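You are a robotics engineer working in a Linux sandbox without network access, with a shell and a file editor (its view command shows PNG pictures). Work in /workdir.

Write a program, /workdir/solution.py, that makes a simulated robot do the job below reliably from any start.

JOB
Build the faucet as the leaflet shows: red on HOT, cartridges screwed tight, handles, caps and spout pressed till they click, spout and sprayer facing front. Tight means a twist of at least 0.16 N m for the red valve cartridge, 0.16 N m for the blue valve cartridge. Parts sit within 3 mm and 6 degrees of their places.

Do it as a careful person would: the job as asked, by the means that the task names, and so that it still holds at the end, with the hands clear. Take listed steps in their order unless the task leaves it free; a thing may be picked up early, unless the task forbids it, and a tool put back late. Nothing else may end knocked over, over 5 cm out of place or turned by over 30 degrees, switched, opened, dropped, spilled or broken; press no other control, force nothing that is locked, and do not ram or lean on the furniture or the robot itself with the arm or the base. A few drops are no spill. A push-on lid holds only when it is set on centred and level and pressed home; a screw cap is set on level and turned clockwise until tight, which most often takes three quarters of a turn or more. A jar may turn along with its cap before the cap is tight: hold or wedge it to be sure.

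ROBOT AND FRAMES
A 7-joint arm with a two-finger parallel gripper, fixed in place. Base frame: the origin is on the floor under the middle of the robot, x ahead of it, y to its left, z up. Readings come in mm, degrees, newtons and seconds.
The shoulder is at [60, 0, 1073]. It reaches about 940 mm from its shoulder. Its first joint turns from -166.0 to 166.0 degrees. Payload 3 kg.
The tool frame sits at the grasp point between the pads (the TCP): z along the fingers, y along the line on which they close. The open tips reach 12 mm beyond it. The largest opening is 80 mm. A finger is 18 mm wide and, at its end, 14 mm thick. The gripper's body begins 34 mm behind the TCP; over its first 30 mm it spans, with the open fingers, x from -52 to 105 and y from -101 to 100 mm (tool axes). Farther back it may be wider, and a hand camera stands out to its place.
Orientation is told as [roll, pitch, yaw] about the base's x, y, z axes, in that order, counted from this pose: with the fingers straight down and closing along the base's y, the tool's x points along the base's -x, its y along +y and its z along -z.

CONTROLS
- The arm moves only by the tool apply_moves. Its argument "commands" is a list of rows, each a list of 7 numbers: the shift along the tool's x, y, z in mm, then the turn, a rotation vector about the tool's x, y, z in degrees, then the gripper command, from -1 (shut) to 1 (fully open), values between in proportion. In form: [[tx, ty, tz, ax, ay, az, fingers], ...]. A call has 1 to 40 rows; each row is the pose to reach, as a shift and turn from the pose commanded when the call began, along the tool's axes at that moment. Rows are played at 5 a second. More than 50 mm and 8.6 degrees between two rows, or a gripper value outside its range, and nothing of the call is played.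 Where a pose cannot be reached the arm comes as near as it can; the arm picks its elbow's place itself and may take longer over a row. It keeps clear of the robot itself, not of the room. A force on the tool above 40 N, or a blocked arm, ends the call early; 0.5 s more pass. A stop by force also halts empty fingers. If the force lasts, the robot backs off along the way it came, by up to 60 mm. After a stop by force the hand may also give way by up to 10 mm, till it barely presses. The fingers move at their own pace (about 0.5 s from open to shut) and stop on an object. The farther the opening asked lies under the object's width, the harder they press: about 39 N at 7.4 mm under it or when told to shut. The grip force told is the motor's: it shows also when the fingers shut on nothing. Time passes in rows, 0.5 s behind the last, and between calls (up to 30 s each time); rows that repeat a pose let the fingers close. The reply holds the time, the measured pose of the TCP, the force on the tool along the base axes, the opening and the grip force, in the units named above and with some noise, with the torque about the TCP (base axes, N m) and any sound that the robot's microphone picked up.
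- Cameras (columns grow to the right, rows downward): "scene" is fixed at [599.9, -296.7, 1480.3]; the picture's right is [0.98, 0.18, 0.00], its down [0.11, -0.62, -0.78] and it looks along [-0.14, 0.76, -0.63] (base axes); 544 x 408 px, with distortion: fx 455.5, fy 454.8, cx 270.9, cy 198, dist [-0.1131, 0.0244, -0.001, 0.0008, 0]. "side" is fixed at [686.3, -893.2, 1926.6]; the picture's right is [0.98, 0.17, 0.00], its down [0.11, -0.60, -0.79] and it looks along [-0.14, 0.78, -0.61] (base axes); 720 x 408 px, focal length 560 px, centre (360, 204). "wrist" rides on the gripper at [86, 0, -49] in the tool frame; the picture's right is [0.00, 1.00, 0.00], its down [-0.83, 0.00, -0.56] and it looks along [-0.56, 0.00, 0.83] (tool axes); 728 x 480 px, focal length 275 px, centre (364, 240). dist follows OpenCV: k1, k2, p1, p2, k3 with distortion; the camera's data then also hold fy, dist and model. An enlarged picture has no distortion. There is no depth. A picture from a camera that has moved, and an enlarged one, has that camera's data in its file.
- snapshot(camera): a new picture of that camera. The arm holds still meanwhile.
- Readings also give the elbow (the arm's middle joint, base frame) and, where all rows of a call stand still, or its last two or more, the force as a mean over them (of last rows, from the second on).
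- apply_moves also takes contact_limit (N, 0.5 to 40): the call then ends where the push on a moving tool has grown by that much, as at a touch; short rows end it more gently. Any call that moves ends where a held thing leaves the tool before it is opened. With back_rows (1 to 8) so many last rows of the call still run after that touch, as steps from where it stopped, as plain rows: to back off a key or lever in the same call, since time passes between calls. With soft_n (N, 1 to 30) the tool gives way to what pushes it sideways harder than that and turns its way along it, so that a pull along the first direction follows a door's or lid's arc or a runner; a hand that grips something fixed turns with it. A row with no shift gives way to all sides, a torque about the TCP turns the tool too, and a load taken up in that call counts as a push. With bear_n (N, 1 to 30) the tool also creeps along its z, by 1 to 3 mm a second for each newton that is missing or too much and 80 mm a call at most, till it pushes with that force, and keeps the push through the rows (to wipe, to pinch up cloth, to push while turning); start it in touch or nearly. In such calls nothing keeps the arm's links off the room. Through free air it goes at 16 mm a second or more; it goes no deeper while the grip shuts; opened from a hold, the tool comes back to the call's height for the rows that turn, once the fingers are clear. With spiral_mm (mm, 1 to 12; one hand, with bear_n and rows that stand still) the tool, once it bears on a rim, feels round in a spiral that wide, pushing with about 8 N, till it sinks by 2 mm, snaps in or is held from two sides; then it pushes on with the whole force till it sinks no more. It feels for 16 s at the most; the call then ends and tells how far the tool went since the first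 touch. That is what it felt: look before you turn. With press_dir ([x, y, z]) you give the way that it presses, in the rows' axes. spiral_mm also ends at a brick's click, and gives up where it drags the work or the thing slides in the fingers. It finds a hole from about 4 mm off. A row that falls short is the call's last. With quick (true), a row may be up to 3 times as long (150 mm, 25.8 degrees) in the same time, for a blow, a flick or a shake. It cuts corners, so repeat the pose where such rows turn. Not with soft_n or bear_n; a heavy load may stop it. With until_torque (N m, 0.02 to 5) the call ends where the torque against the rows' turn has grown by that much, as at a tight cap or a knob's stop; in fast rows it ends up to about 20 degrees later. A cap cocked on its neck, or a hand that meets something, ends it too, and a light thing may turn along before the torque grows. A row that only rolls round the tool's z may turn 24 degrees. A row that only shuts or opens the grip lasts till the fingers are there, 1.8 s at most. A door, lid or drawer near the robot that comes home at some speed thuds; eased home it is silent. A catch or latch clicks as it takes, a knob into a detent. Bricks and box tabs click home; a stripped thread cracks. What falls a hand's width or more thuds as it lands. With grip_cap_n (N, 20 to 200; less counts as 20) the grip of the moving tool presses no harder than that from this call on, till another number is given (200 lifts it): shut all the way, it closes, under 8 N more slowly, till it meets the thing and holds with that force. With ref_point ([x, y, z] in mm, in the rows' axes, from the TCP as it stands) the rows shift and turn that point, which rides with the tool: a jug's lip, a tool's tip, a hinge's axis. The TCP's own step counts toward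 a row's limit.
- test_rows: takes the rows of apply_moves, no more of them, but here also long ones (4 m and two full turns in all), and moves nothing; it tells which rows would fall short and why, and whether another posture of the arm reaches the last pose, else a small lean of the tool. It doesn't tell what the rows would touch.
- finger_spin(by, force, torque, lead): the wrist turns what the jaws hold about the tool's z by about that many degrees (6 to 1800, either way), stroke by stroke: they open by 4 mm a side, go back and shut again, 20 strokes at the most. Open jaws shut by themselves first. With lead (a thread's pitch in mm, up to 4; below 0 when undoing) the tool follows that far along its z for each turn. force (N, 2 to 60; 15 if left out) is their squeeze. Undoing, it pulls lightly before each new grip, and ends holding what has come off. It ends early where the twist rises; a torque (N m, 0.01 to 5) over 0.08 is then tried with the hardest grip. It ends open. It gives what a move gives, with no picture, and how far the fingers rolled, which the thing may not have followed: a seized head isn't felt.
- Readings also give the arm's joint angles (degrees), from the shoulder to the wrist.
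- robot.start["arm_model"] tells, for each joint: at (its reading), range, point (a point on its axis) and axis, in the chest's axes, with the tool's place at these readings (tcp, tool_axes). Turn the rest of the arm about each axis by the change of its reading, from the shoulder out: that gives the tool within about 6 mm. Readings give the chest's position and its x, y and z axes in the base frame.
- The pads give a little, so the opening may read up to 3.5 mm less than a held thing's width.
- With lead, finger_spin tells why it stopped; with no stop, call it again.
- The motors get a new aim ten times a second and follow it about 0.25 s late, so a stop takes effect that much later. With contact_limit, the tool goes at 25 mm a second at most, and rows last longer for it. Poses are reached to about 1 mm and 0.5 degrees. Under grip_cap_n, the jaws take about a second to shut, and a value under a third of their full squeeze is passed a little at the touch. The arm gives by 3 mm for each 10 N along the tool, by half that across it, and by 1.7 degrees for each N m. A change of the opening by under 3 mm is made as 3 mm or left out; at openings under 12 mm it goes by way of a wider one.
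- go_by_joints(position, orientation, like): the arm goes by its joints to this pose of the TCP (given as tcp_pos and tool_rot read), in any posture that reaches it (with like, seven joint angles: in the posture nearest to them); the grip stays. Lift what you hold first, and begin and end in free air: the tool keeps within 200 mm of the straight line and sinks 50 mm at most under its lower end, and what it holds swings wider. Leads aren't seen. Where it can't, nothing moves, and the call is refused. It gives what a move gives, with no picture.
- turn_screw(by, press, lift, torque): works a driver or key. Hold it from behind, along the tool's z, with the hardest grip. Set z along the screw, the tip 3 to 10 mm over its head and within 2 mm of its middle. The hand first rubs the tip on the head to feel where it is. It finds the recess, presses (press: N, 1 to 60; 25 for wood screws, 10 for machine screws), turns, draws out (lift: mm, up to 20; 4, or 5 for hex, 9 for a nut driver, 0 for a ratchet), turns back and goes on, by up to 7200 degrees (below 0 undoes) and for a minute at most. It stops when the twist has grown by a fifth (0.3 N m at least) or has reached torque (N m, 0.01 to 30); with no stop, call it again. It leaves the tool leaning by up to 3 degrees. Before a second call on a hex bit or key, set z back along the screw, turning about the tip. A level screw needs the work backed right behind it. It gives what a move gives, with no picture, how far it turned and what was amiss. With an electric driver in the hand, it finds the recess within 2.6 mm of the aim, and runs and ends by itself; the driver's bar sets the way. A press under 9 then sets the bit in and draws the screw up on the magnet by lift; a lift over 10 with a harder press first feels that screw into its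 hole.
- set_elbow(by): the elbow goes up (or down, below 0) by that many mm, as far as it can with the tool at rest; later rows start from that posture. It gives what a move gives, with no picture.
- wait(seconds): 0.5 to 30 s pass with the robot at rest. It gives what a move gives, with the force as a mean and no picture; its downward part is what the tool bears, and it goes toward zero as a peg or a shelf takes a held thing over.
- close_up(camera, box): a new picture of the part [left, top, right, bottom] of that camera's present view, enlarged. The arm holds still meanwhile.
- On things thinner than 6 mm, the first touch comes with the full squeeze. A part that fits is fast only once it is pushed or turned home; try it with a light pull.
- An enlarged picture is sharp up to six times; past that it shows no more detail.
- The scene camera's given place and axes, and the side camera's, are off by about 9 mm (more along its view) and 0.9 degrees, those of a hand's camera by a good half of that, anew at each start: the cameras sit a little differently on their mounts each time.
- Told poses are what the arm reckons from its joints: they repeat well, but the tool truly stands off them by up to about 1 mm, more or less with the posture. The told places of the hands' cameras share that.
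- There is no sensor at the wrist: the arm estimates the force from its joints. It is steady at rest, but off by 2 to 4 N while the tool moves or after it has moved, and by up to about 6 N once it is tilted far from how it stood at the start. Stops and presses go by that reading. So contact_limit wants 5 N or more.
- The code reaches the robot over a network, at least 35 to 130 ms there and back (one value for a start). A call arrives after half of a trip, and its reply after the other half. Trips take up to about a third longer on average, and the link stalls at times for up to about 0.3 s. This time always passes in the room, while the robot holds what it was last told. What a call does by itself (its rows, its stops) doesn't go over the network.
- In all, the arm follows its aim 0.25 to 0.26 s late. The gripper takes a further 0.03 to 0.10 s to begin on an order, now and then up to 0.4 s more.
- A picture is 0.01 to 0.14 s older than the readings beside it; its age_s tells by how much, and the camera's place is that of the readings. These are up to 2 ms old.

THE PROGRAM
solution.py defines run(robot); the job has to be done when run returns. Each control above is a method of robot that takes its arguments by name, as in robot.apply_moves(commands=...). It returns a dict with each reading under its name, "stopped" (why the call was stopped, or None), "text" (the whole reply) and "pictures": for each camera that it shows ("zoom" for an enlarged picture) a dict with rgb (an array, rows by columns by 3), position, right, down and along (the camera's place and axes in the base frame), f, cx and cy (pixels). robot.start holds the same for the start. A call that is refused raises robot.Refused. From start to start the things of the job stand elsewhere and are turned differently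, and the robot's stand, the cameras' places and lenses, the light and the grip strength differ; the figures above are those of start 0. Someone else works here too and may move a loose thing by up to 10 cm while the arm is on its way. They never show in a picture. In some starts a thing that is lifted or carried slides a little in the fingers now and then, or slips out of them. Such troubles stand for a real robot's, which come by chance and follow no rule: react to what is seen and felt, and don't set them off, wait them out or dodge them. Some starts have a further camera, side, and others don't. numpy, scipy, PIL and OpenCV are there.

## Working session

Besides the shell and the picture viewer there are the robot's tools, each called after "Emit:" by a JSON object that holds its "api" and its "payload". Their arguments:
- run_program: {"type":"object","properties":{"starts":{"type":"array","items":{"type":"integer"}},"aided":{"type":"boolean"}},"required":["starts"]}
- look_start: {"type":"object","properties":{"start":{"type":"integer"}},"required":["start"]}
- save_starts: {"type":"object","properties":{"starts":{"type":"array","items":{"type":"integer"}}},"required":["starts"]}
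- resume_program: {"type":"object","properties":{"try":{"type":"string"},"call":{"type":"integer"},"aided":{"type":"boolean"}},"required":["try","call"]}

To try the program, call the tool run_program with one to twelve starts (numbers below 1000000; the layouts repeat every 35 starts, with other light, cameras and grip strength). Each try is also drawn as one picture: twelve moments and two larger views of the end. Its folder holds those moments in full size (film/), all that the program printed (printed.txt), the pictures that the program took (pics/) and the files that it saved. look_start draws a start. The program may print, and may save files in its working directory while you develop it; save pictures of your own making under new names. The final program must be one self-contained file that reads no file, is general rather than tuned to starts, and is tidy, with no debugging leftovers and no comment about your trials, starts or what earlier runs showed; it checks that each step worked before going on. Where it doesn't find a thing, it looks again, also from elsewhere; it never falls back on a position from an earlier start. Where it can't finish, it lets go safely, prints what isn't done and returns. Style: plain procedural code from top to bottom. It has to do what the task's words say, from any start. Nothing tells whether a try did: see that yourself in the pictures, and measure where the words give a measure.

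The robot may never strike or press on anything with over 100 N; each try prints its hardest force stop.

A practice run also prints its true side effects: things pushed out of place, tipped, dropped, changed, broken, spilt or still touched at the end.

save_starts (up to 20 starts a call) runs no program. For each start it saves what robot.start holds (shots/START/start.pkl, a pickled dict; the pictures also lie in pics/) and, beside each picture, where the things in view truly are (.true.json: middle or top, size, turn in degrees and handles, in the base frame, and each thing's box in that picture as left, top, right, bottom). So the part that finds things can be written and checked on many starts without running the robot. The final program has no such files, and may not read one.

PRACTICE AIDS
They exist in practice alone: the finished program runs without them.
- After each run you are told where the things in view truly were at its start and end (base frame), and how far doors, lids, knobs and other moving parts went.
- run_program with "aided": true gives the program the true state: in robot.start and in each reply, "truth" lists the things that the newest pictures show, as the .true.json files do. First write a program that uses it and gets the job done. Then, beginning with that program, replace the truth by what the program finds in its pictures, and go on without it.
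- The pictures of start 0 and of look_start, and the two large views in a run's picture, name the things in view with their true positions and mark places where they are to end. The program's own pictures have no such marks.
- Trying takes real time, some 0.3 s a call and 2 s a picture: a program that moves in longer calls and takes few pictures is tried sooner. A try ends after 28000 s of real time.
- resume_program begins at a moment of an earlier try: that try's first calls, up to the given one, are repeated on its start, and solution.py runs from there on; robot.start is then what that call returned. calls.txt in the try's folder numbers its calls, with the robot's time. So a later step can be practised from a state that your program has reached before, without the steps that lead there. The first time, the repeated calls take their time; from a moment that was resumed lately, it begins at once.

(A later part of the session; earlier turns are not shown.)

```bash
def line(start, goal, step):
    distance, angle = apart(start, goal)
    shares = np.linspace(0, 1, 2 + int(max(distance / step, angle / 7.5)))[1:]
    return [(start[0] + share * (goal[0] - start[0]), start[1] @ turn(share * turn_of(start[1].T @ goal[1]))) for share in shares]


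def follow(job, poses, **options):
    stopped = play(job, poses, **options)
    if stopped:
        raise Trouble(f'the hand was stopped: {stopped}')


def go(job, pose, step=15, **options):
    follow(job, line(job['tool'], pose, step), **options)


def settle(job, pose):
    """Goes to a near pose and takes out what is left of the error."""
    for _ in range(4):
        if max(apart(job['tool'], pose)) > 0.22:
            go(job, pose, 8)


def set_fingers(job, opening):
    if opening != job['opening']:
        job['opening'] = opening
        play(job, [job['tool']] * 2)


def bear(job, force, rows, **options):
    """Pushes straight down with a force for a while, then eases off."""
    play(job, [job['tool']] * rows, bear_n=force, press_dir=(-job['tool'][1][2]).tolist(), **options)
    pushed = job['tool']
    play(job, [shifted(pushed, 0.3 * (force - 3) * UP)] * 2)
    return pushed


def assembly(job):
    """The body's shape with all that is built on it."""
    return BODY + [piece for kind, x in job['built'] for piece in moved(kind['shape'], [x, 0, kind['home']])]


def obstacles(job, but=()):
    """All known blocks; the first two are the board and the table."""
    blocks = board_blocks(job['board']) if job['board'] else []
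    blocks += body_blocks(assembly(job), job['body']) if job['body'] else []
    return blocks + [each for thing in job['things'] if not any(thing is other for other in but)
                     for each in blocks_of(thing['kind']['shape'], thing['pose'])]


def load_balls(job):
    """Balls round the hand and what it holds, in the tool's frame."""
    if not job['held']:
        return hand_balls(job['opening'])
    points = point_of(job['held']['pose'], skin(job['held']['kind']['shape'], 3, 6, 25)[:, :3])
    return np.vstack([hand_balls(job['reading']['grip_width']), np.c_[points, np.full(len(points), 4)]])


def travel(job, goal):
    follow(job, plan_route(job['tool'], job['reading']['joint angles'][6], goal, load_balls(job), obstacles(job)))
EOF
cat > src/e_look.py <<'EOF'
# ---------------------------------------------------------------- looking

def look(job, point=None, size=0, name='wrist'):
    """A view of a camera without the hand, enlarged to a ball round a point if one is given."""
    lens = job['lenses'][name]
    if point is None:
        picture = job['robot'].snapshot(camera=name)['pictures'][name]
    else:
        place, rot = chain(job['tool'] if name == 'wrist' else (np.zeros(3), np.eye(3)), lens['pose'])
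        pixel, depth = project(dict(lens, place=place, axes=rot.T), point)
        half = np.clip(size * lens['f'] / depth * lens['frame'] / lens['frame'][1], lens['frame'] / 12, lens['frame'] / 2)
        pixel = np.clip(pixel, half, lens['frame'] - half)
        box = np.round(np.r_[pixel - half, pixel + half]).astype(int).tolist()
        picture = job['robot'].close_up(camera=name, box=box)['pictures']['zoom']
    balls = hand_balls(job['reading']['grip_width']) + [0, 0, 0, 2]
    fingers, palm = balls[:-len(PALM)], balls[-len(PALM):]
    groups = [fingers[(fingers[:, 1] * side > 0) & (abs(fingers[:, 2] - z) < 16)] for side in (1, -1) for z in (0, -25)]
    groups += [palm[palm[:, 2] > -100], palm[palm[:, 2] < -100]] if name != 'wrist' else []
    groups = [np.c_[point_of(job['tool'], group[:, :3]), group[:, 3]] for group in groups]
    return screened(make_view(picture, lens['mount']), groups)


def viewpoints(job, point, size, but=()):
    """Two tool poses from which the hand camera sees a ball round a point from different sides."""
    eye, axes = job['lenses']['wrist']['pose']
    poses, costs = [], []
    for yaw in range(-90, 181, 30):
        for tilt in (0, -15):
            for distance in np.array([125, 180, 250, 330]) + 1.2 * size:
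                for off in (0, 18):
                    rot = pointing(bearing_of(point) + yaw, tilt)
                    poses.append((point - rot @ (eye + distance * turn([0, off, 0]) @ axes[:, 2]), rot))
                    costs.append(0.12 * distance + 0.03 * abs(yaw) + 0.2 * off)
    blocks = obstacles(job, but)
    costs = costs + 2 * strain_of(poses, load_balls(job) + [0, 0, 0, 12], obstacles(job))
    rays = np.array([point_of(pose, eye) for pose in poses]) - point
    if but:
        sight = point + rays[:, None] * np.linspace(0.2, 1, 16)[:, None]
        costs += np.maximum(25 - gaps(sight, blocks[2:]).min(1), 0)
    first = costs.argmin()
    second = (costs + np.maximum(50 - np.array([angle_between(ray, rays[first]) for ray in rays]), 0)).argmin()
    if not np.isfinite(costs[first]):
        raise Trouble('there is no place to look from')
    return [poses[first], poses[second]]


def look_round(job, point, size, but=()):
    views = []
    for pose in viewpoints(job, point, size, but):
        travel(job, pose)
        views.append(look(job, point, size + 22))
    return views


def scan(job, stations):
    """Whole views from stations (bearing, radius, height, tilt), raised where something is in the way."""
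    views = []
    for bearing, radius, height, tilt in stations:
        poses = [(at_bearing(bearing, radius - lift / 3, height + lift), pointing(bearing, tilt)) for lift in (0, 50, 100, 170)]
        free = np.isfinite(strain_of(poses, load_balls(job) + [0, 0, 0, 20], obstacles(job)))
        if free.any():
            travel(job, poses[free.argmax()])
            views.append(behind(look(job), [in_hand(job)] if job['held'] else []))
    return views


def in_hand(job):
    return dict(job['held'], pose=chain(job['tool'], job['held']['pose']))


def calibrate(job, body):
    """Fits the hand camera's mount, and the body with it, to close views from several sides; None if they disagree."""
    post = point_of(body, (POST, 0, 45))
    views = []
    for yaw, tilt, height in ((-90, 0, 150), (-30, -25, 140), (0, 20, 230), (40, -20, 200), (90, 15, 140)):
        radius = min(radius_of(post) - 20, 700 - 3 * max(tilt, 0))
        rot = pointing(bearing_of(post) + yaw, tilt)
        high, low = ((at_bearing(bearing_of(post), radius, body[0][2] + z), rot) for z in (290, height))
        for pose in (shifted(job['tool'], (high[0][2] - job['tool'][0][2]) * UP), high, low):
            travel(job, pose)
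        views.append(look(job, post, 120))
    go(job, high, 32)
    pose, score = fit(BODY, body, views, (8, 8, 8, 0, 0, 2), (12, 10, 8, 5, 3, 2, 1.2, 1), mount_slack=(6, 6, 6, 0.6, 0.6, 0.6))
    log('calibrate', pose[0].round(1), round(score, 2), views[0]['mount'].round(2))  # dev
    return pose if score > 0.35 else None


def first_look(job):
    """Finds the body and the board on the table that the scene camera looks at, and calibrates the hand camera."""
    place, rot = job['lenses']['scene']['pose']
    bearing = bearing_of(place + rot[:, 2] * (750 - place[2]) / rot[2, 2])
    set_fingers(job, 80)
    go(job, shifted(job['tool'], max(1110 - job['tool'][0][2], 0) * UP), 32)
    for offset, radius in ((0, 390), (12, 480), (-45, 420), (45, 420)):
        job['lenses']['wrist']['mount'][:] = 0
        frame = at_bearing(bearing + offset, 620, 750), yawed(bearing + offset - 90)
        views = scan(job, [(bearing + offset + side, radius, 1110, -5) for side in (-30, -5, 20)])
        body = find_body(views, frame, BODY)
        body = body and calibrate(job, body)
        if body:
            views += scan(job, far_stations(body))
            # The brass parts look alike from both ends; the holder and the dots tell which way round the body is.
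            job['body'] = max((body, chain(body, (np.array([2. * POST, 0, 0]), yawed(180)))),
                              key=lambda pose: fit(BODY, pose, views, (0,) * 6, (3,))[1])
            job['board'] = find_board(views, job['body'])
            return views
    raise Trouble('the faucet body is not to be seen')


def far_stations(body):
    return [(bearing_of(body[0]) + side, min(radius_of(body[0]), 680) - 30, 1060, 0) for side in (20, 0, -20)]


def list_parts(job, views):
    """Replaces the list of loose things by what the views show."""
    wanted = [kind for kind, _ in STEPS[len(job['built']):]]
    if job['held']:
        del wanted[[kind is job['held']['kind'] for kind in wanted].index(True)]
    levels = (-3,) if job['surveys'] == 0 else (-12, 0, 22, 36)
    job['things'] = find_parts(views, job['board'], wanted, body_blocks(assembly(job), job['body']), levels)
    job['surveys'] += 1
    log_things(job)  # dev


def survey(job):
    """Looks over the whole board again, each time from somewhat different places."""
    bearing = bearing_of(job['board'][0]) + (0, 9, -9)[job['surveys'] % 3]
    stations = [(bearing + side, (390, 450, 420)[job['surveys'] % 3], 1090, 0) for side in (-32, 0, 32)]
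    if not job['held']:
        set_fingers(job, 80)
    views = scan(job, stations + far_stations(job['body']))
    body, score = fit(assembly(job), job['body'], views, (1, 1, 0, 0, 0, 0.3), (4, 3))
    if score < 0.35 or max(apart(body, job['body'])) > 2:
        body = find_body(views, job['board'], assembly(job))
        if body is None:
            raise Trouble('the faucet body is not to be seen')
        job['body'] = np.r_[body[0][:2], job['body'][0][2]], body[1]
        list_parts(job, views)
        measure_body(job)
    else:
        list_parts(job, views)


def firm_shape(job):
    """The assembly with edges only on the parts that have no play."""
    return BODY + [piece for kind, x in job['built']
                   for piece in moved(plain(kind['shape']) if kind['joint'] == 'loose' else kind['shape'], [x, 0, kind['home']])]


def measure_body(job):
    """Corrects the body's pose from close views of both its ends."""
    views = [view for x in (HOT, COLD) for view in look_round(job, point_of(job['body'], (x, 0, 60)), 70)]
    views = [behind(view, [dict(job['held'], pose=chain(view['tool'], job['held']['pose']))]) for view in views] if job['held'] else views
    job['body'], score = fit(firm_shape(job), job['body'], views, (5, 5, 0, 0, 0, 2), (6, 4, 3, 2, 1.2))
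    log('measure_body', job['body'][0].round(1), round(score, 2))  # dev


def unhidden(job, view, thing):
    depth = project(view, middle_of(thing))[1]
    return behind(view, [other for other in job['things'] if other is not thing
                         and project(view, point_of(other['pose'], other['kind']['skin']))[1].mean() < depth])


def fit_loose(thing, views, guesses):
    """Sets a thing's pose to the best fit from the guesses and gives its score."""
    kind, best = thing['kind'], (thing['pose'], 0)
    for guess in guesses:
        if best[1] < 0.75:
            best = max(best, refit(kind, guess, views, (9, 6, 4, 2.5, 1.5)), key=lambda found: found[1])
    pose, score = best
    if kind['round']:
        middle, axis = point_of(pose, kind['middle']), pose[1][:, 2]
        if angle_between(axis, UP) < 12:
            flat = fit(kind['shape'], (middle - kind['middle'], np.eye(3)), views, (3, 3, 3, 0, 0, 0), (3, 2, 1.5))
            pose, score = flat if flat[1] > score - 0.06 else best
        # With one of its cross axes level, a round part offers grasps whose fingers are level too.
        axis = pose[1][:, 2]
        level = unit(np.cross(UP, axis if abs(axis[2]) < 0.999 else pose[0] - SHOULDER))
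        level = unit(level - axis * (level @ axis))
        pose = pose[0], np.array([np.cross(level, axis), level, axis]).T
    thing['pose'] = pose
    return score


def inspect(job, thing):
    """Corrects a loose thing's pose from two close views, and tells whether it is there."""
    kind, middle = thing['kind'], middle_of(thing)
    set_fingers(job, 80)
    thing['views'] = [unhidden(job, view, thing) for view in look_round(job, middle, kind['size'], [thing])]
    rots = [rot for way in (True, False) for rot, _ in stances_of(kind, way)] if kind['round'] else []
    rots += [yawed(yaw) @ turn([0, 28, 0]) for yaw in range(0, 360, 90)] if kind['round'] else []
    score = fit_loose(thing, thing['views'], [thing['pose']] + [(middle - rot @ kind['middle'], rot) for rot in rots])
    log_fit(job, 'inspect', thing, thing['views'], score)  # dev
    return score > 0.36


def confirm(job, thing):
    """Checks in a new view that the thing is still where it was seen."""
    kind = thing['kind']
    view = unhidden(job, look(job, middle_of(thing), kind['size'] + 15), thing)
    pose, score = fit(kind['shape'], thing['pose'], [view], (1.5, 1.5, 0.5, 1, 1, 1), (4, 2.5, 1.5), kind['middle'])
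    log_fit(job, 'confirm', dict(thing, pose=pose), [view], score)  # dev
    if score < 0.25 or np.linalg.norm(point_of(pose, kind['middle']) - middle_of(thing)) > 3.5:
        raise Trouble(f"the {kind['name']} is no longer where it was seen")


def measure_hold(job, views):
    """Corrects the pose of the held part in the hand; it may have slid or swung between the pads."""
    held, tool = job['held'], job['tool']
    kind = held['kind']
    slack = (2, 0.3, 2, 0.7, 3, 0.7) if kind['round'] else (2, 0.4, 2, 2, 3, 1.5)
    slips = [(0, 0, 0)] + [(x, z, tilt) for x, z in ((0, 0), (0, 7), (6, 0), (-6, 0)) for tilt in (0, 10, -10, 25, -25, 45, -45)]
    best = held['pose'], 0
    for x, z, tilt in slips:
        if best[1] < 0.85 * held['score']:
            guess = chain(tool, chain((np.array([x, 0, z]), turn([0, tilt if kind['round'] else tilt / 2, 0])), held['pose']))
            pose, score = fit(kind['shape'], guess, views, slack, (6, 4, 2.5, 1.5, 1, 0.8), inverse(held['pose'])[0], tool[1])
            score -= 0.05 * any((x, z, tilt))
            best = max(best, (chain(inverse(tool), pose), score), key=lambda found: found[1])
    log('   hold moved', np.round(apart(best[0], held['pose']), 1))  # dev
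    if best[1] > 0.2:
        held.update(pose=best[0], score=min(best[1], 0.7))
    log_fit(job, 'hold', in_hand(job), views, best[1])  # dev


def measure_site(job, view, x):
    """Corrects the body's position from a close view of one of its places, and tells whether it shows there."""
    shape = [piece for piece in firm_shape(job) if piece['at'][0] == x]
    pose, score = fit(shape, job['body'], [view], (1.5, 1.5, 0, 0, 0, 0), (4, 2.5, 1.5, 1, 0.8))
    log('   site moved', (pose[0] - job['body'][0]).round(2), round(score, 2))  # dev
    log_view('site', shape, pose, [view])  # dev
    there = score > 0.25 and apart(pose, job['body'])[0] < 4
    job['body'] = pose if there else job['body']
    return there


def scene_view(job, point):
    """An enlarged view of the scene camera, aligned on the body; None where the body doesn't show well."""
    view = look(job, point, 170, 'scene')
    score = fit(firm_shape(job), job['body'], [behind(view, [in_hand(job)])], (0,) * 6, (4, 3, 2, 1.5),
                mount_slack=(2, 2, 2, 0.1, 0.1, 0.1))[1]
    log('   scene', round(score, 2))  # dev
    return view if score > 0.35 else None


def seated(job, thing, x, height):
    """Whether a close view shows the part upright at its place on the body, at a height and facing front."""
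    kind = thing['kind']
    home = chain(job['body'], (np.array([x, 0, height]), np.eye(3)))
    shape = kind['shape'] + moved(plain([piece for piece in assembly(job) if piece['at'][0] == x]), [-x, 0, -height])
    views = [look(job, point_of(home, kind['middle']), kind['size'] + 15)]
    for wide in (False, True):
        views += look_round(job, point_of(home, kind['middle']), kind['size']) if wide else []
        pose, score = fit(shape, home, views, (0.7, 0.7, 3, 1, 1, 3), (5, 3, 2, 1.2))
        off, rot = chain(inverse(home), pose)
        log_fit(job, 'seated', dict(thing, pose=pose), views, score, off.round(1), turn_of(rot).round(1))  # dev
        tilt = angle_between(rot[:, 2], UP) if kind['round'] else apart(pose, home)[1]
        if score > 0.3 and np.hypot(*off[:2]) < 2.8 and abs(off[2]) < 1.8 and tilt < 5:
            return True
    return False
EOF
sed -i "s/    return screened(make_view(picture, lens\['mount'\]), groups)/    return screened(dict(make_view(picture, lens['mount']), tool=job['tool']), groups)/" src/e_look.py
cat > src/f_job.py <<'EOF'
# ---------------------------------------------------------------- handling parts

def locate(job, kind, x):
    """The loose part of a kind that is nearest to its place, freshly seen."""
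    for tries in range(4):
        if tries:
            survey(job)
        things = [thing for thing in job['things'] if thing['kind'] is kind]
        thing = min(things, key=lambda each: np.linalg.norm(each['pose'][0] - point_of(job['body'], (x, 0, 0))), default=None)
        if thing and inspect(job, thing):
            foot = point_of(inverse(job['body']), thing['pose'][0])
            thing['on_body'] = np.hypot(foot[0] - x, foot[1]) < 8 and thing['pose'][1][2, 2] > 0.9
            thing['rise'] = max(kind['hover'] - foot[2], 12) if thing['on_body'] else 50
            if not kind['round'] and thing['pose'][1][2, 2] > 0.98 and abs(foot[2]) < 5:
                job['stands'][kind['name']] = point_of(thing['pose'], kind['stand'] / 2 * UP) - kind['stand'] / 2 * UP
            return thing
    raise Trouble(f"the {kind['name']} is not to be seen")


def spare_sites(job, kind, x, blocks):
    """Where a part can be left to be taken anew."""
    if kind['round']:
        return board_sites(kind, job['board'], blocks)
    sites = [home_site(kind, job['body'], x, yaw) for yaw in range(30, 360, 30)]
    return sites + (stand_sites(kind, job['stands'][kind['name']], job['board']) if kind['name'] in job['stands'] else [])


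def plan_step(job, thing, x, whim, but=()):
    """How to take a part to its place: at once, or else by way of a site where it is taken anew."""
    blocks = obstacles(job, [thing, *but])
    home = home_site(thing['kind'], job['body'], x)
    plan = plan_move(thing, [home], blocks, whim)
    if plan['cost'] > 100 + whim:
        plan = min(plan, plan_move(thing, spare_sites(job, thing['kind'], x, blocks), blocks, whim, home), key=lambda each: each['cost'])
    return plan


def take(job, thing, grasp):
    """Grips a thing and lifts it. Gives False, with the hand free again, if it sits fast on the body."""
    kind = thing['kind']
    goal = chain(thing['pose'], grasp)
    set_fingers(job, kind['width'] + 2 * GAP)
    travel(job, backed(goal, APPROACH))
    confirm(job, thing)
    settle(job, backed(goal, 30))
    go(job, goal, 4, contact_limit=9)
    settle(job, goal)
    confirm(job, thing)
    set_fingers(job, 0)
    if not -5 < job['reading']['grip_width'] - kind['width'] < 4:
        raise Trouble(f"the fingers did not close on the {kind['name']}")
    place, rot = chain(inverse(job['tool']), thing['pose'])
    if kind['round']:
        level = swing(rot[:, 2], rot[:, 2] * [1, 0, 1])
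        place, rot = level @ place * [1, 0, 1], level @ rot
    job['things'] = [other for other in job['things'] if other is not thing]
    job['held'] = dict(kind=kind, pose=(place, rot), score=0.6)
    if thing['on_body'] and play(job, line(job['tool'], shifted(job['tool'], 6 * UP), 0.6), contact_limit=9):
        release(job)
        return False
    go(job, shifted(goal, thing['rise'] * UP), 8)
    measure_hold(job, [look(job, middle_of(in_hand(job)), kind['size'] + 8)])
    return True


def release(job):
    """Opens the fingers and draws them off the part."""
    thing = dict(in_hand(job), rise=50)
    job['held'] = None
    job['things'].append(thing)
    set_fingers(job, thing['kind']['width'] + 2 * GAP)
    go(job, backed(job['tool'], APPROACH), 10)


def placing(job, site, spins):
    """The best tool pose that has the held part at a site, with its cost; a round part may be spun about its axis."""
    kind, (place, rot) = job['held']['kind'], site['pose']
    rots = [rot]
    if kind['round']:
        now = in_hand(job)['pose'][1]
        rots = [turn(spin * rot[:, 2]) @ swing(now[:, 2], rot[:, 2]) @ now for spin in spins]
    poses = [chain((place, each), inverse(job['held']['pose'])) for each in rots]
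    costs = stop_costs(kind, np.array([pose[0] for pose in poses]), np.array([pose[1] for pose in poses]), site['hover'], obstacles(job))
    return poses[costs.argmin()], costs.min()


def bring(job, site):
    """Carries the held part over a site."""
    goal, cost = placing(job, site, range(0, 360, 5))
    log('   placing cost', round(cost), 'lean', round(angle_between(goal[1][:, 2], -UP)))  # dev
    if not np.isfinite(cost):
        raise Trouble(f"the {job['held']['kind']['name']} can't be put down as it is held")
    travel(job, shifted(goal, site['hover'] * UP))


def aim(job, site):
    """Lines the held part up over its site by sight, and gives the tool pose at which it has slid down."""
    kind, x = job['held']['kind'], site['x']
    on_body = chain(inverse(job['body']), site['pose'])
    for _ in range(5):
        foot = in_hand(job)['pose'][0]
        span = np.array([middle_of(in_hand(job)), foot - 20 * UP])
        views = [look(job, span.mean(0), max(kind['size'] + 8, 42))]
        if x is not None and not measure_site(job, behind(views[0], [in_hand(job)]), x) and not body_stays(job):
            go(job, shifted(job['tool'], 30 * UP))
            survey(job)
            site['pose'] = chain(job['body'], on_body)
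            bring(job, site)
            continue
        if x is not None:
            site['pose'] = chain(job['body'], on_body)
        if kind is SPOUT and x is not None:
            views += [view for view in [scene_view(job, foot)] if view]
        measure_hold(job, views)
        goal, cost = placing(job, site, [0])
        hover = shifted(goal, site['hover'] * UP)
        distance, angle = apart(hover, job['tool'])
        log('   aim', round(distance, 1), round(angle, 1), round(cost) if np.isfinite(cost) else cost)  # dev
        if angle > 6 or not np.isfinite(cost):
            bring(job, site)
        elif distance > 4:
            go(job, hover, 8)
        else:
            return goal
    raise Trouble(f"the {kind['name']} could not be lined up")


def body_stays(job):
    """Whether a whole view shows the body where it is thought to be."""
    pose, score = fit(assembly(job), job['body'], [behind(look(job), [in_hand(job)])], (1, 1, 0, 0, 0, 0.3), (4, 3, 2))
    log('   body stays', round(score, 2), np.round(apart(pose, job['body']), 1))  # dev
    return score > 0.3 and max(apart(pose, job['body'])) < 2


def lower(job, goal, site, feel):
    """Lets the held part down till it touches, feeling for the fit if told to, and tells whether it slid to its rest."""
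    def height():
        return job['tool'][0][2] - goal[0][2]

    def sink():
        heights = [height()]
        while heights[-1] > -4:
            heights.append(heights[-1] - (1 if heights[-1] < 3 or heights[-1] > site['entry'] - 3 else 2.5))
        play(job, [(np.r_[job['tool'][0][:2], goal[0][2] + each], goal[1]) for each in heights[1:]], contact_limit=6)
        log('   sunk to', round(height(), 1), 'of', round(site['entry'], 1))  # dev

    settle(job, shifted(goal, (site['entry'] + 3) * UP))
    sink()
    if feel and height() > max(site['entry'] - 3, 2.5):
        bear(job, 6, 3, spiral_mm=2 + feel)
        sink()
    if 2 < height() < site['entry'] - 3:
        bear(job, 9, 12, soft_n=4)
        log('   borne to', round(height(), 1))  # dev
    return height() < 2.5


def put(job, site):
    """Sets the held part at a site, presses it till it clicks where it has to, and lets go. Tells whether it clicked."""
    kind = job['held']['kind']
    bring(job, site)
    for tries in range(5):
        goal = aim(job, site)
        job['snaps'] = 0
        if lower(job, goal, site, tries):
            for force in (16, 24, 30, 30) if site['final'] and kind['joint'] == 'click' else ():
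                if not job['snaps']:
                    bear(job, force, 10)
            release(job)
            return job['snaps'] > 0
        go(job, shifted(job['tool'], (goal[0][2] + site['hover'] - job['tool'][0][2]) * UP), 6)
    raise Trouble(f"the {kind['name']} would not go down")


def screw(job, kind, x):
    """Turns a cartridge that stands in its seat till it is tight."""
    place = point_of(job['body'], kind['middle'] + [x, 0, kind['rest'] + 3])
    goal = place, pointing(bearing_of(place))
    set_fingers(job, kind['width'] + 2 * GAP)
    travel(job, backed(goal, APPROACH))
    settle(job, backed(goal, 30))
    go(job, goal, 4, contact_limit=9)
    settle(job, goal)
    tight = 0
    for _ in range(6):
        if tight < 2:
            tight = tight + 1 if 'torque asked' in str(call(job, 'finger_spin', by=1200, force=15, torque=0.25, lead=2)) else 0
    job['opening'] = job['reading']['grip_width']
    go(job, backed(job['tool'], APPROACH), 10)
    return tight == 2


def make_room(job, thing, x, cost):
    """Where a tall part is in the way of the hand, parks it on the body, moves the thing and stands it back."""
    for tall, place in STEPS:
        blocker = next((other for other in job['things'] if other['kind'] is tall and other is not thing), None)
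        if blocker and not tall['round'] and plan_step(job, thing, x, 0, [blocker])['cost'] < min(cost - 60, 300):
            blocker = locate(job, tall, place)
            sites = [home_site(tall, job['body'], place, yaw) for yaw in range(30, 360, 30)]
            for site in sites:
                blocks = obstacles(job, [thing, blocker]) + blocks_of(tall['shape'], site['pose'])
                site['cost'] = grasp_costs(thing['kind'], thing['pose'], thing['rise'], blocks).min()
            carry(job, blocker, plan_move(blocker, sites, obstacles(job, [blocker]), 0))
            thing = locate(job, thing['kind'], x)
            blocks = obstacles(job, [thing])
            carry(job, thing, plan_move(thing, board_sites(thing['kind'], job['board'], blocks), blocks, 0))
            return True
    return False


def clear_body(job, kind):
    """Stands a tall part that is parked on the body back in its stand, unless its turn has come."""
    for tall, place in STEPS:
        parked = [thing for thing in job['things'] if thing['kind'] is tall and tall is not kind and tall['name'] in job['stands']
                  and np.linalg.norm((thing['pose'][0] - point_of(job['body'], (place, 0, 0)))[:2]) < 10]
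        if parked:
            thing = locate(job, tall, place)
            sites = stand_sites(tall, job['stands'][tall['name']], job['board'])
            carry(job, thing, plan_move(thing, sites, obstacles(job, [thing]), 0, home_site(tall, job['body'], place)))


def carry(job, thing, plan):
    """Carries out a plan, and tells whether the part then sits fast."""
    if not np.isfinite(plan['cost']):
        raise Trouble(f"the hand has no way to move the {thing['kind']['name']}")
    log_plan(thing, plan)  # dev
    return put(job, plan['site']) if take(job, thing, plan['grasp']) else True


def set_aside(job):
    """Puts the held part down where it does no harm."""
    kind = job['held']['kind']
    go(job, shifted(job['tool'], 25 * UP), 8)
    sites = spare_sites(job, kind, next(x for each, x in STEPS if each is kind), obstacles(job))
    put(job, min(sites, key=lambda site: site['cost'] + placing(job, site, range(0, 360, 15))[1]))


def recover(job):
    """After trouble: frees the hand and draws it back."""
    if job['held']:
        set_aside(job)
    else:
        set_fingers(job, max(job['opening'], min(job['reading']['grip_width'] + 2 * GAP, 80)))
        go(job, backed(job['tool'], 40), 10)


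def build(job, kind, x):
    """Does one step of the leaflet and checks it."""
    why, failures = None, 0
    for _ in range(12):
        try:
            if why:
                recover(job)
                why = None
            clear_body(job, kind)
            thing = locate(job, kind, x)
            plan = plan_step(job, thing, x, 10 * failures)
            if plan['cost'] > 150 and kind['round'] and make_room(job, thing, x, plan['cost']):
                continue
            fast = carry(job, thing, plan)
            if not plan['site']['final']:
                continue
            if kind['joint'] == 'thread':
                fast = (fast or seated(job, thing, x, kind['rest'])) and screw(job, kind, x)
            if (fast or kind['joint'] == 'loose') and seated(job, thing, x, kind['home']):
                job['things'].pop()
                job['built'].append((kind, x))
                return
            raise Trouble(f"the {kind['name']} is not home")
        except Trouble as trouble:
            log('TROUBLE', trouble)  # dev
            why, failures = trouble, failures + 1
    raise why or Trouble(f"the {kind['name']} did not get to its place")


# ---------------------------------------------------------------- the job

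def new_job(robot):
    job = dict(robot=robot, held=None, body=None, board=None, things=[], built=[], stands={}, lenses={}, snaps=0, surveys=0,
               opening=min(robot.start['grip_width'], 80))
    note(job, robot.start)
    for name in ('wrist', 'scene'):
        view = make_view(robot.start['pictures'][name], np.zeros(6))
        pose = view['place'], view['axes'].T
        job['lenses'][name] = dict(pose=chain(inverse(job['tool']), pose) if name == 'wrist' else pose, f=view['f'],
                                   middle=view['middle'], mount=view['mount'], frame=np.array(view['clear'].shape[::-1]))
    return job


def align_scene_camera(job):
    view = look(job, point_of(job['body'], (0, 0, 45)), 170, 'scene')
    lens = job['lenses']['scene']
    fits = []
    for shift in [(x, y) for x in (0, -24, 24) for y in (0, -24, 24)]:
        lens['mount'][:] = *shift, 0, 0, 0, 0
        score = fit(BODY, job['body'], [view], (0,) * 6, (18, 14, 10, 6, 4, 2), mount_slack=(8, 8, 12, 0.9, 0.9, 0.9))[1]
        fits.append((score, lens['mount'].tolist()))
    lens['mount'][:] = max(fits)[1]
    log('scene', round(max(fits)[0], 2), lens['mount'].round(1))  # dev


def let_go(job):
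    """Ends with nothing in the hand and the hand clear of the kit."""
    try:
        if job['held']:
            set_aside(job)
    except Trouble:
        if job['held']:
            play(job, line(job['tool'], shifted(job['tool'], -300 * UP), 4), contact_limit=7)
            release(job)
    set_fingers(job, max(job['opening'], 40))
    bearing = bearing_of(job['tool'][0])
    travel(job, (at_bearing(bearing, 420, 1120), pointing(bearing)))


def run(robot):
    job = new_job(robot)
    try:
        list_parts(job, first_look(job))
        align_scene_camera(job)
        for kind, x in STEPS:
            log('=====', kind['name'], x, job['reading']['clock'])  # dev
            build(job, kind, x)
    except (Trouble, robot.Refused) as why:
        print(f'Stopped: {why}. Not done:', ', '.join(kind['name'] for kind, _ in STEPS[len(job['built']):]))
    try:
        let_go(job)
    except (Trouble, robot.Refused) as why:
        print(f'The hand could not be drawn clear: {why}.')
EOF
cat > src/z_dev.py <<'EOF'
import time as _time, pickle as _pickle, traceback as _tb
_LOG = open('log.txt', 'w'); _N = [0]; _T0 = _time.process_time()
def log(*a):
    print(*a, file=_LOG); _LOG.flush()
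def log_call(job, control, arguments):
    r = job['reading']
    ex = [l for l in r['text'].split('\n') if l.split(':')[0] not in ('clock','tcp_pos','tool_rot','contact_force','torque','grip_width','finger_force','elbow','chest position','chest axes','joint angles','mean force',"joints allow a turn about the tool's z of", 'stopped')]
    m = postures(job['tool'][0][None], job['tool'][1][None])
    log('      .', control[:5], len(arguments.get('commands', [])), {k: v for k, v in arguments.items() if k not in ('commands', 'press_dir')} or '', 't', r['clock'], r['tcp_pos'], 'F', r['contact_force'], 'w', r['grip_width'],
        'j', np.round(r['joint angles'][4:]).astype(int), np.round([m[2][0], m[3][0], m[4][0]]).astype(int), r['stopped'] or '', ex or '')
def log_view(tag, shape, pose, views):
    ims = []
    for v in views:
        im = np.clip(v['rgb'] * 1.15, 0, 255).astype(np.uint8); im[v['clear'] == 0] //= np.array([1, 2, 1], np.uint8)
        pts, px, nr, mm, t = outline(shape, pose, v)
        if len(pts) >= 8:
            sh, tr = find_edges(v, px, nr, t, 1.5 / np.median(mm)); ok = (abs(sh * mm) < np.hypot(.5, .6 * mm)) & (tr > .5)
            for u, g in zip(px, ok): cv2.circle(im, tuple(np.round((u - .5) * 8).astype(int)), 16, (0, 255, 0) if g else (255, 0, 255), -1, cv2.LINE_AA, 3)
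        ims.append(cv2.resize(im, (486, 320), interpolation=cv2.INTER_AREA))
    _N[0] += 1; name = 'v%03d_%s.jpg' % (_N[0], tag)
    cv2.imwrite(name, np.hstack(ims)[..., ::-1]); return name
def log_fit(job, tag, thing, views, score, *more):
    name = log_view(tag, thing['kind']['shape'], thing['pose'], views)
    log('  ', name, thing['kind']['name'], 'score %.2f' % score, 'foot', thing['pose'][0].round(1), 'tilt %.1f' % angle_between(thing['pose'][1][:, 2], UP), *more)
def log_things(job):
    log('body', job['body'][0].round(1), turn_of(job['body'][1]).round(1), 'board', job['board'][0].round(), turn_of(job['board'][1]).round(1))
    for t in job['things']: log('  thing', t['kind']['name'], middle_of(t).round(), 'tilt %.0f' % angle_between(t['pose'][1][:, 2], UP), '%.2f' % t['score'])
def log_plan(thing, plan):
    g, site = plan['grasp'], plan['site']
    log('   PLAN', thing['kind']['name'], 'cost %.0f' % plan['cost'], 'grip', g[0].round(1), 'lean %.0f' % angle_between((thing['pose'][1] @ g[1])[:, 2], -UP), 'final' if site['final'] else 'stage %s %s' % (site['pose'][0].round(), turn_of(site['pose'][1]).round()))
_run = run
def run(robot):
    try:
        _run(robot)
    except Exception:
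        log(_tb.format_exc()); raise
    log('END cpu', round(_time.process_time() - _T0))
EOF
cat > dev/build.py <<'EOF'
import glob,sys
final='--final' in sys.argv
out=[]
for f in sorted(glob.glob('/workdir/src/[a-%s]_*.py'%('y' if final else 'z'))):
    L=open(f).read().rstrip('\n').split('\n')
    out.append('\n'.join(l for l in L if not (final and l.endswith('# dev'))))
s='\n\n\n'.join(out)+'\n'
for a in sys.argv[1:]:
    if a!='--final': s+='\n'+a+'\n'
open('/workdir/solution.py','w').write(s); compile(s,'solution.py','exec'); print(len(s.split('\n')),'lines')
EOF
python3 dev/build.py; python3 -m pyflakes solution.py 2>&1 | head
```

```text
1562 lines
python3.13: No module named pyflakes
```

Emit:
{"api": "run_program", "payload": {"starts": [0]}}

```text
start 0: the program ran to its end; ended at 978 s after 532 calls; force stops 0; side effects: none; picture: runs/016_start0/film.png
truly, at the start (base frame, mm): faucet body middle [549.0, 473.0, 792.0], turned -46.0 degrees; valve cover middle [240.0, 472.0, 764.0], turned 133.0 degrees; valve cover middle [477.0, 382.0, 770.0], turned -149.0 degrees; spout collar middle [243.0, 610.0, 761.0], turned 36.0 degrees; side sprayer middle [822.0, 264.0, 808.0], turned -46.0 degrees; red valve cartridge middle [412.0, 674.0, 778.0], turned -46.0 degrees; red ringed handle middle [303.0, 549.0, 771.0], turned -46.0 degrees; red index cap middle [383.0, 455.0, 759.0], turned 20.0 degrees; blue valve cartridge middle [744.0, 327.0, 778.0], turned -46.0 degrees; blue ringed handle middle [614.0, 224.0, 771.0], turned -46.0 degrees; blue index cap middle [554.0, 258.0, 759.0], turned -126.0 degrees; gooseneck spout middle [320.0, 739.0, 860.0], turned -46.0 degrees; gray kit board middle [520.0, 445.0, 763.0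], turned -46.0 degrees
truly, at the end (base frame, mm): faucet body middle [549.0, 473.0, 792.0], turned -46.0 degrees; valve cover middle [594.0, 426.0, 806.0], turned 78.0 degrees; valve cover middle [455.0, 570.0, 806.0], turned -124.0 degrees; spout collar middle [525.0, 498.0, 797.0], turned 60.0 degrees; side sprayer middle [641.0, 366.0, 830.0], turned -46.0 degrees; red valve cartridge middle [456.0, 570.0, 815.0], turned -50.0 degrees; red ringed handle middle [456.0, 570.0, 844.0], turned -56.0 degrees; red index cap middle [456.0, 570.0, 863.0], turned 21.0 degrees; blue valve cartridge middle [594.0, 426.0, 815.0], turned -2.0 degrees; blue ringed handle middle [594.0, 426.0, 844.0], turned -31.0 degrees; blue index cap middle [594.0, 426.0, 863.0], turned 106.0 degrees; gooseneck spout middle [484.0, 459.0, 916.0], turned -46.0 degrees; gray kit board middle [520.0, 445.0, 763.0], turned -46.0 degrees
```

```bash
cd /workdir; grep -v "^      \." runs/016_start0/log.txt | cut -c1-170
```

```text
calibrate [549.  473.6 752.4] 0.77 [ 1.73  1.2  -4.97 -0.29  0.32  0.19]
body [549.  473.6 752.4] [  0.    0.  -46.1] board [523. 449. 752.] [  0.    0.  -46.9]
  thing spout [331. 751. 891.] tilt 3 0.89
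  thing sprayer [828. 270. 827.] tilt 1 0.71
  thing blue cartridge [745. 328. 777.] tilt 1 0.85
  thing red cartridge [412. 675. 777.] tilt 1 0.79
  thing blue handle [615. 225. 773.] tilt 3 0.71
  thing red handle [303. 550. 773.] tilt 2 0.71
  thing blue cap [554. 259. 759.] tilt 1 1.09
  thing red cap [383. 456. 759.] tilt 1 1.05
  thing spout collar [243. 611. 761.] tilt 3 1.07
  thing valve cover [477. 383. 771.] tilt 1 0.95
  thing valve cover [240. 472. 766.] tilt 21 0.81
scene 0.79 [  0.2  -2.7 -18.   -0.4  -0.3  -0.1]
===== red cartridge -135 57.7
   v001_inspect.jpg red cartridge score 0.83 foot [411.6 674.3 752.3] tilt 0.0
   PLAN red cartridge cost 19 grip [ 0.   0.  27.5] lean 0 final
   v002_confirm.jpg red cartridge score 0.76 foot [411.7 674.5 752.1] tilt 0.4
   v003_confirm.jpg red cartridge score 0.78 foot [411.6 674.3 752.3] tilt 0.7
   hold moved [0.5 0.3]
   v004_hold.jpg red cartridge score 0.76 foot [411.8 674.3 802. ] tilt 0.3
   placing cost 7 lean 0
   site moved [-0.2  -0.34  0.  ] 0.82
   hold moved [0.8 0.2]
   v006_hold.jpg red cartridge score 0.58 foot [454.4 570.8 815. ] tilt 0.3
   aim 1.2 0.3 6
   sunk to -0.6 of 9.5
   v007_seated.jpg red cartridge score 0.77 foot [455.1 570.7 792.6] tilt 0.8 [-0.2 -0.  -0.8] [-0.6 -0.5  0. ]
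   v008_seated.jpg red cartridge score 0.80 foot [455.5 570.4 788.1] tilt 0.6 [ 0.3  0.1 -0.8] [-0.2 -0.6  0. ]
===== blue cartridge 65 214.8
   v009_inspect.jpg blue cartridge score 0.84 foot [744.2 328.2 752.3] tilt 0.0
   PLAN blue cartridge cost 17 grip [ 0.  0. 30.] lean 0 final
   v010_confirm.jpg blue cartridge score 0.86 foot [744.  328.1 752.1] tilt 0.5
   v011_confirm.jpg blue cartridge score 0.82 foot [744.  328.2 752.3] tilt 0.6
   hold moved [1.2 0.2]
   v012_hold.jpg blue cartridge score 0.83 foot [744.  328.5 800.1] tilt 0.2
   placing cost 4 lean 0
   site moved [ 0.08 -0.16  0.  ] 0.78
   hold moved [0.4 0.2]
   v014_hold.jpg blue cartridge score 0.83 foot [594.8 426.9 815. ] tilt 0.2
   aim 1.2 0.2 4
   sunk to -1.1 of 9.5
   v015_seated.jpg blue cartridge score 0.82 foot [593.9 426.2 792.6] tilt 0.7 [-0.   0.  -0.9] [-0.7 -0.1 -0. ]
   v016_seated.jpg blue cartridge score 0.86 foot [593.8 426.2 788.3] tilt 0.4 [-0.  -0.1 -0.6] [-0.4 -0.3  0. ]
===== valve cover -135 366.4
   v017_inspect.jpg valve cover score 0.78 foot [477.4 382.3 752.4] tilt 0.0
   PLAN valve cover cost 29 grip [ 0.   0.  29.5] lean 0 final
   v018_confirm.jpg valve cover score 0.77 foot [477.2 382.4 752.2] tilt 0.1
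   v019_confirm.jpg valve cover score 0.92 foot [477.3 382.3 752.3] tilt 0.1
   hold moved [0.9 0.4]
   v020_hold.jpg valve cover score 0.83 foot [476.8 382.6 802.8] tilt 0.7
   placing cost 17 lean 1
   site moved [-0.06  0.08  0.  ] 0.7
   hold moved [0.6 1. ]
   v022_hold.jpg valve cover score 0.70 foot [455.9 570.6 851.4] tilt 1.2
   aim 1.1 1.2 17
   sunk to 0.1 of 31.3
   v023_seated.jpg valve cover score 0.58 foot [455.3 570.7 788.3] tilt 0.2 [-0.2  0.1 -0.4] [-0.2 -0.1 -0. ]
===== valve cover 65 414.1
   v024_inspect.jpg valve cover score 0.73 foot [244.2 476.2 747.1] tilt 20.3
   PLAN valve cover cost 39 grip [-3.  -0.8 26.4] lean 6 final
   v025_confirm.jpg valve cover score 0.57 foot [244.3 476.4 747.2] tilt 19.6
   v026_confirm.jpg valve cover score 0.76 foot [244.2 476.5 747.6] tilt 20.2
   hold moved [0.8 0.1]
   v027_hold.jpg valve cover score 0.88 foot [243.2 475.  797.3] tilt 20.3
   placing cost 24 lean 23
   site moved [0.25 0.13 0.  ] 0.52
   hold moved [0.6 0.3]
   v029_hold.jpg valve cover score 0.62 foot [593.4 424.7 853. ] tilt 0.7
   aim 3.4 0.7 24
   sunk to -0.5 of 31.3
   v030_seated.jpg valve cover score 0.56 foot [594.3 427.3 788.2] tilt 0.3 [-0.5  0.7 -0.5] [-0.3  0.  -0. ]
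===== red handle -135 461.4
   v031_inspect.jpg red handle score 0.73 foot [303.3 549.3 752.4] tilt 0.0
   PLAN red handle cost 8 grip [ 0.  0. 24.] lean 0 final
   v032_confirm.jpg red handle score 0.78 foot [303.  549.1 752.9] tilt 0.7
   v033_confirm.jpg red handle score 0.79 foot [303.1 549.3 752.5] tilt 0.7
   hold moved [0.5 1.8]
   v034_hold.jpg red handle score 0.80 foot [303.6 549.2 803. ] tilt 1.9
   placing cost 2 lean 2
   site moved [-0.44  0.49  0.  ] 0.68
   hold moved [0.3 0.1]
   v036_hold.jpg red handle score 0.81 foot [454.9 570.4 857.6] tilt 0.4
   aim 0.8 0.4 2
   sunk to 12.6 of 15.6
   borne to 0.6
   v037_seated.jpg red handle score 0.76 foot [455.2 570.7 826.2] tilt 0.8 [ 0.4 -0.2  1.2] [0.7 0.2 0. ]
===== blue handle 65 516.5
   v038_inspect.jpg blue handle score 0.74 foot [614.9 224.4 752.5] tilt 0.0
   PLAN blue handle cost 8 grip [ 0.  0. 24.] lean 0 final
   v039_confirm.jpg blue handle score 0.82 foot [614.9 224.9 753. ] tilt 0.8
   v040_confirm.jpg blue handle score 0.87 foot [614.8 224.8 752.6] tilt 1.1
   hold moved [0.4 1.8]
   v041_hold.jpg blue handle score 0.83 foot [614.2 224.7 804.2] tilt 1.7
   placing cost 2 lean 2
   site moved [ 0.53 -0.48  0.  ] 0.73
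   hold moved [0.3 0.1]
   v043_hold.jpg blue handle score 0.81 foot [593.2 426.8 857.3] tilt 0.3
   aim 1.2 0.3 2
   sunk to 0.9 of 15.6
   v044_seated.jpg blue handle score 0.78 foot [593.7 426.4 826.1] tilt 0.7 [-0.3 -0.4  1.2] [ 0.7 -0.1 -0. ]
===== red cap -135 569.8
   v045_inspect.jpg red cap score 0.97 foot [383.4 455.9 753.4] tilt 0.0
   PLAN red cap cost 48 grip [ 0.   0.  16.5] lean 0 final
   v046_confirm.jpg red cap score 1.00 foot [383.3 455.8 753.5] tilt 0.1
   v047_confirm.jpg red cap score 0.88 foot [383.1 455.5 753.6] tilt 0.4
   hold moved [1.3 1.5]
   v048_hold.jpg red cap score 0.87 foot [383.  456.  805.2] tilt 1.4
   placing cost 18 lean 1
   site moved [0.18 0.63 0.  ] 0.4
   hold moved [0.4 0.5]
   v050_hold.jpg red cap score 0.69 foot [455.8 570.4 874.1] tilt 0.4
   aim 1.6 0.4 19
   sunk to 0.7 of 5.5
   v051_seated.jpg red cap score 0.89 foot [455.5 570.9 857.5] tilt 0.1 [ 0.  -0.5  1.1] [ 0.1 -0.   0. ]
===== blue cap 65 620.3
   v052_inspect.jpg blue cap score 0.99 foot [554.  259.1 753.3] tilt 0.0
   PLAN blue cap cost 49 grip [ 0.   0.  16.5] lean 0 final
   v053_confirm.jpg blue cap score 1.00 foot [553.8 259.4 753.5] tilt 0.1
   v054_confirm.jpg blue cap score 0.90 foot [553.9 259.2 753.5] tilt 0.4
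   hold moved [1.3 0.5]
   v055_hold.jpg blue cap score 0.54 foot [554.  259.1 804.5] tilt 0.4
   placing cost 18 lean 0
   site moved [-0.05 -0.    0.  ] 0.57
   hold moved [ 3.9 23.6]
   v057_hold.jpg blue cap score 0.41 foot [598.9 430.2 873.8] tilt 23.3
   aim 2.4 23.3 26
   placing cost 23 lean 24
   site moved [-0.11 -0.31  0.  ] 0.47
   hold moved [0.6 0.2]
   v059_hold.jpg blue cap score 0.88 foot [593.6 426.7 874.3] tilt 0.4
   aim 1.3 0.4 22
   sunk to 5.6 of 5.5
   site moved [-0.26 -0.29  0.  ] 0.48
   hold moved [0.5 0. ]
   v061_hold.jpg blue cap score 0.81 foot [593.7 426.  874.9] tilt 0.3
   aim 0.7 0.3 21
   sunk to 5.2 of 5.5
   sunk to -2.1 of 5.5
TROUBLE the blue cap is not home
   v062_inspect.jpg blue cap score 0.86 foot [594.  426.4 858.8] tilt 0.0
   PLAN blue cap cost 51 grip [ 0.   0.  16.5] lean 0 final
   v063_confirm.jpg blue cap score 0.92 foot [593.9 426.2 859. ] tilt 0.1
   v064_confirm.jpg blue cap score 0.87 foot [593.6 426.  859. ] tilt 0.4
   hold moved [14.4 46. ]
   v065_hold.jpg blue cap score 0.59 foot [598.5 438.8 882.2] tilt 46.2
   placing cost 37 lean 46
   site moved [-1.17 -0.34  0.  ] 0.28
   hold moved [1.7 0.4]
   v067_hold.jpg blue cap score 0.62 foot [592.8 427.1 875. ] tilt 0.6
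   aim 1.0 0.6 35
   sunk to 2.0 of 5.5
TROUBLE the blue cap is not home
   v068_inspect.jpg blue cap score 0.84 foot [582.6 434.5 857. ] tilt 0.0
   PLAN blue cap cost 51 grip [ 0.   0.  16.5] lean 0 final
   v069_confirm.jpg blue cap score 0.87 foot [582.6 434.5 857.2] tilt 0.1
   v070_confirm.jpg blue cap score 0.81 foot [582.6 434.6 857.2] tilt 0.4
   hold moved [3.4 1. ]
   v071_hold.jpg blue cap score 0.60 foot [578.2 437.2 906.9] tilt 1.0
   placing cost 18 lean 1
   site moved [1.71 0.72 0.  ] 0.47
   hold moved [1.2 9.7]
   v073_hold.jpg blue cap score 0.54 foot [593.7 427.1 876.3] tilt 9.9
   aim 3.3 9.9 19
   placing cost 19 lean 11
   site moved [-0.01 -0.01  0.  ] 0.51
   hold moved [0.3 0.4]
   v075_hold.jpg blue cap score 0.72 foot [594.6 427.1 875.5] tilt 0.6
   aim 0.2 0.6 20
   sunk to -0.9 of 5.5
   v076_seated.jpg blue cap score 0.80 foot [594.2 426.5 857.8] tilt 0.0 [ 0.  -0.4  1.4] [ 0. -0.  0.]
===== spout collar -35 813.3
   v077_inspect.jpg spout collar score 0.90 foot [243.1 611.1 752.2] tilt 0.0
   PLAN spout collar cost 52 grip [ 0.   0.  19.5] lean 0 final
   v078_confirm.jpg spout collar score 0.91 foot [243.2 611.4 751.5] tilt 0.3
   v079_confirm.jpg spout collar score 0.87 foot [243.2 611.8 751.9] tilt 0.2
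   hold moved [0.8 0.1]
   v080_hold.jpg spout collar score 0.78 foot [243.5 611.6 801.3] tilt 0.1
   placing cost 21 lean 0
   site moved [-0.11 -0.9   0.  ] 0.52
   hold moved [0.2 0.1]
   v082_hold.jpg spout collar score 0.76 foot [525.4 499.2 846.1] tilt 0.3
   aim 1.2 0.3 21
   sunk to -0.9 of 43.5
   v083_seated.jpg spout collar score 0.58 foot [525.3 498.8 787.2] tilt 0.3 [-0.4  0.6 -1.5] [-0.3 -0.  -0. ]
===== spout -35 859.4
   v084_inspect.jpg spout score 0.78 foot [365.8 782.4 752.3] tilt 2.7
   PLAN spout cost 8 grip [  0.  -65.6 209.5] lean 3 final
   v085_confirm.jpg spout score 0.89 foot [365.6 782.6 752.8] tilt 2.8
   v086_confirm.jpg spout score 0.88 foot [365.1 782.7 752.8] tilt 2.8
   hold moved [2.4 1.1]
   v087_hold.jpg spout score 0.83 foot [366.4 779.5 803.2] tilt 2.5
   placing cost 0 lean 1
   site moved [0. 0. 0.] 0
   body stays 0.57 [0.7 0. ]
   scene 0.68
   hold moved [3.4 1. ]
   v089_hold.jpg spout score 0.90 foot [523.2 499.6 844.2] tilt 0.2
   aim 1.1 0.8 0
   sunk to -1.9 of 24.4
   v090_seated.jpg spout score 0.80 foot [525.  498.1 807.4] tilt 0.1 [-0.1 -0.   0.9] [ 0.  -0.1  0.1]
===== sprayer 140 915.4
   v091_inspect.jpg sprayer score 0.60 foot [828.7 270.1 752.7] tilt 0.4
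   PLAN sprayer cost 10 grip [-0.  -0.5 98. ] lean 10 final
   v092_confirm.jpg sprayer score 0.60 foot [829.  270.4 752.5] tilt 0.6
   v093_confirm.jpg sprayer score 0.64 foot [828.6 270.2 752.5] tilt 0.6
   hold moved [1.1 0.5]
   v094_hold.jpg sprayer score 0.62 foot [827.5 269.5 802.4] tilt 0.5
   placing cost 4 lean 11
   site moved [-0.14  0.95  0.  ] 0.8
   hold moved [1.6 1.1]
   v096_hold.jpg sprayer score 0.56 foot [645.9 372.3 812.7] tilt 1.4
   aim 1.8 1.4 4
   sunk to 22.2 of 25.7
   borne to 3.3
   site moved [ 0.1 -0.2  0. ] 0.8
   hold moved [0.5 0.2]
   v098_hold.jpg sprayer score 0.58 foot [645.9 373.1 812.5] tilt 0.3
   aim 0.1 0.4 4
   sunk to 21.0 of 25.7
   borne to -1.2
   v099_seated.jpg sprayer score 0.70 foot [646.3 372.  774.9] tilt 0.2 [ 0.4 -0.4  0.2] [0.1 0.2 0.4]
END cpu 50
```

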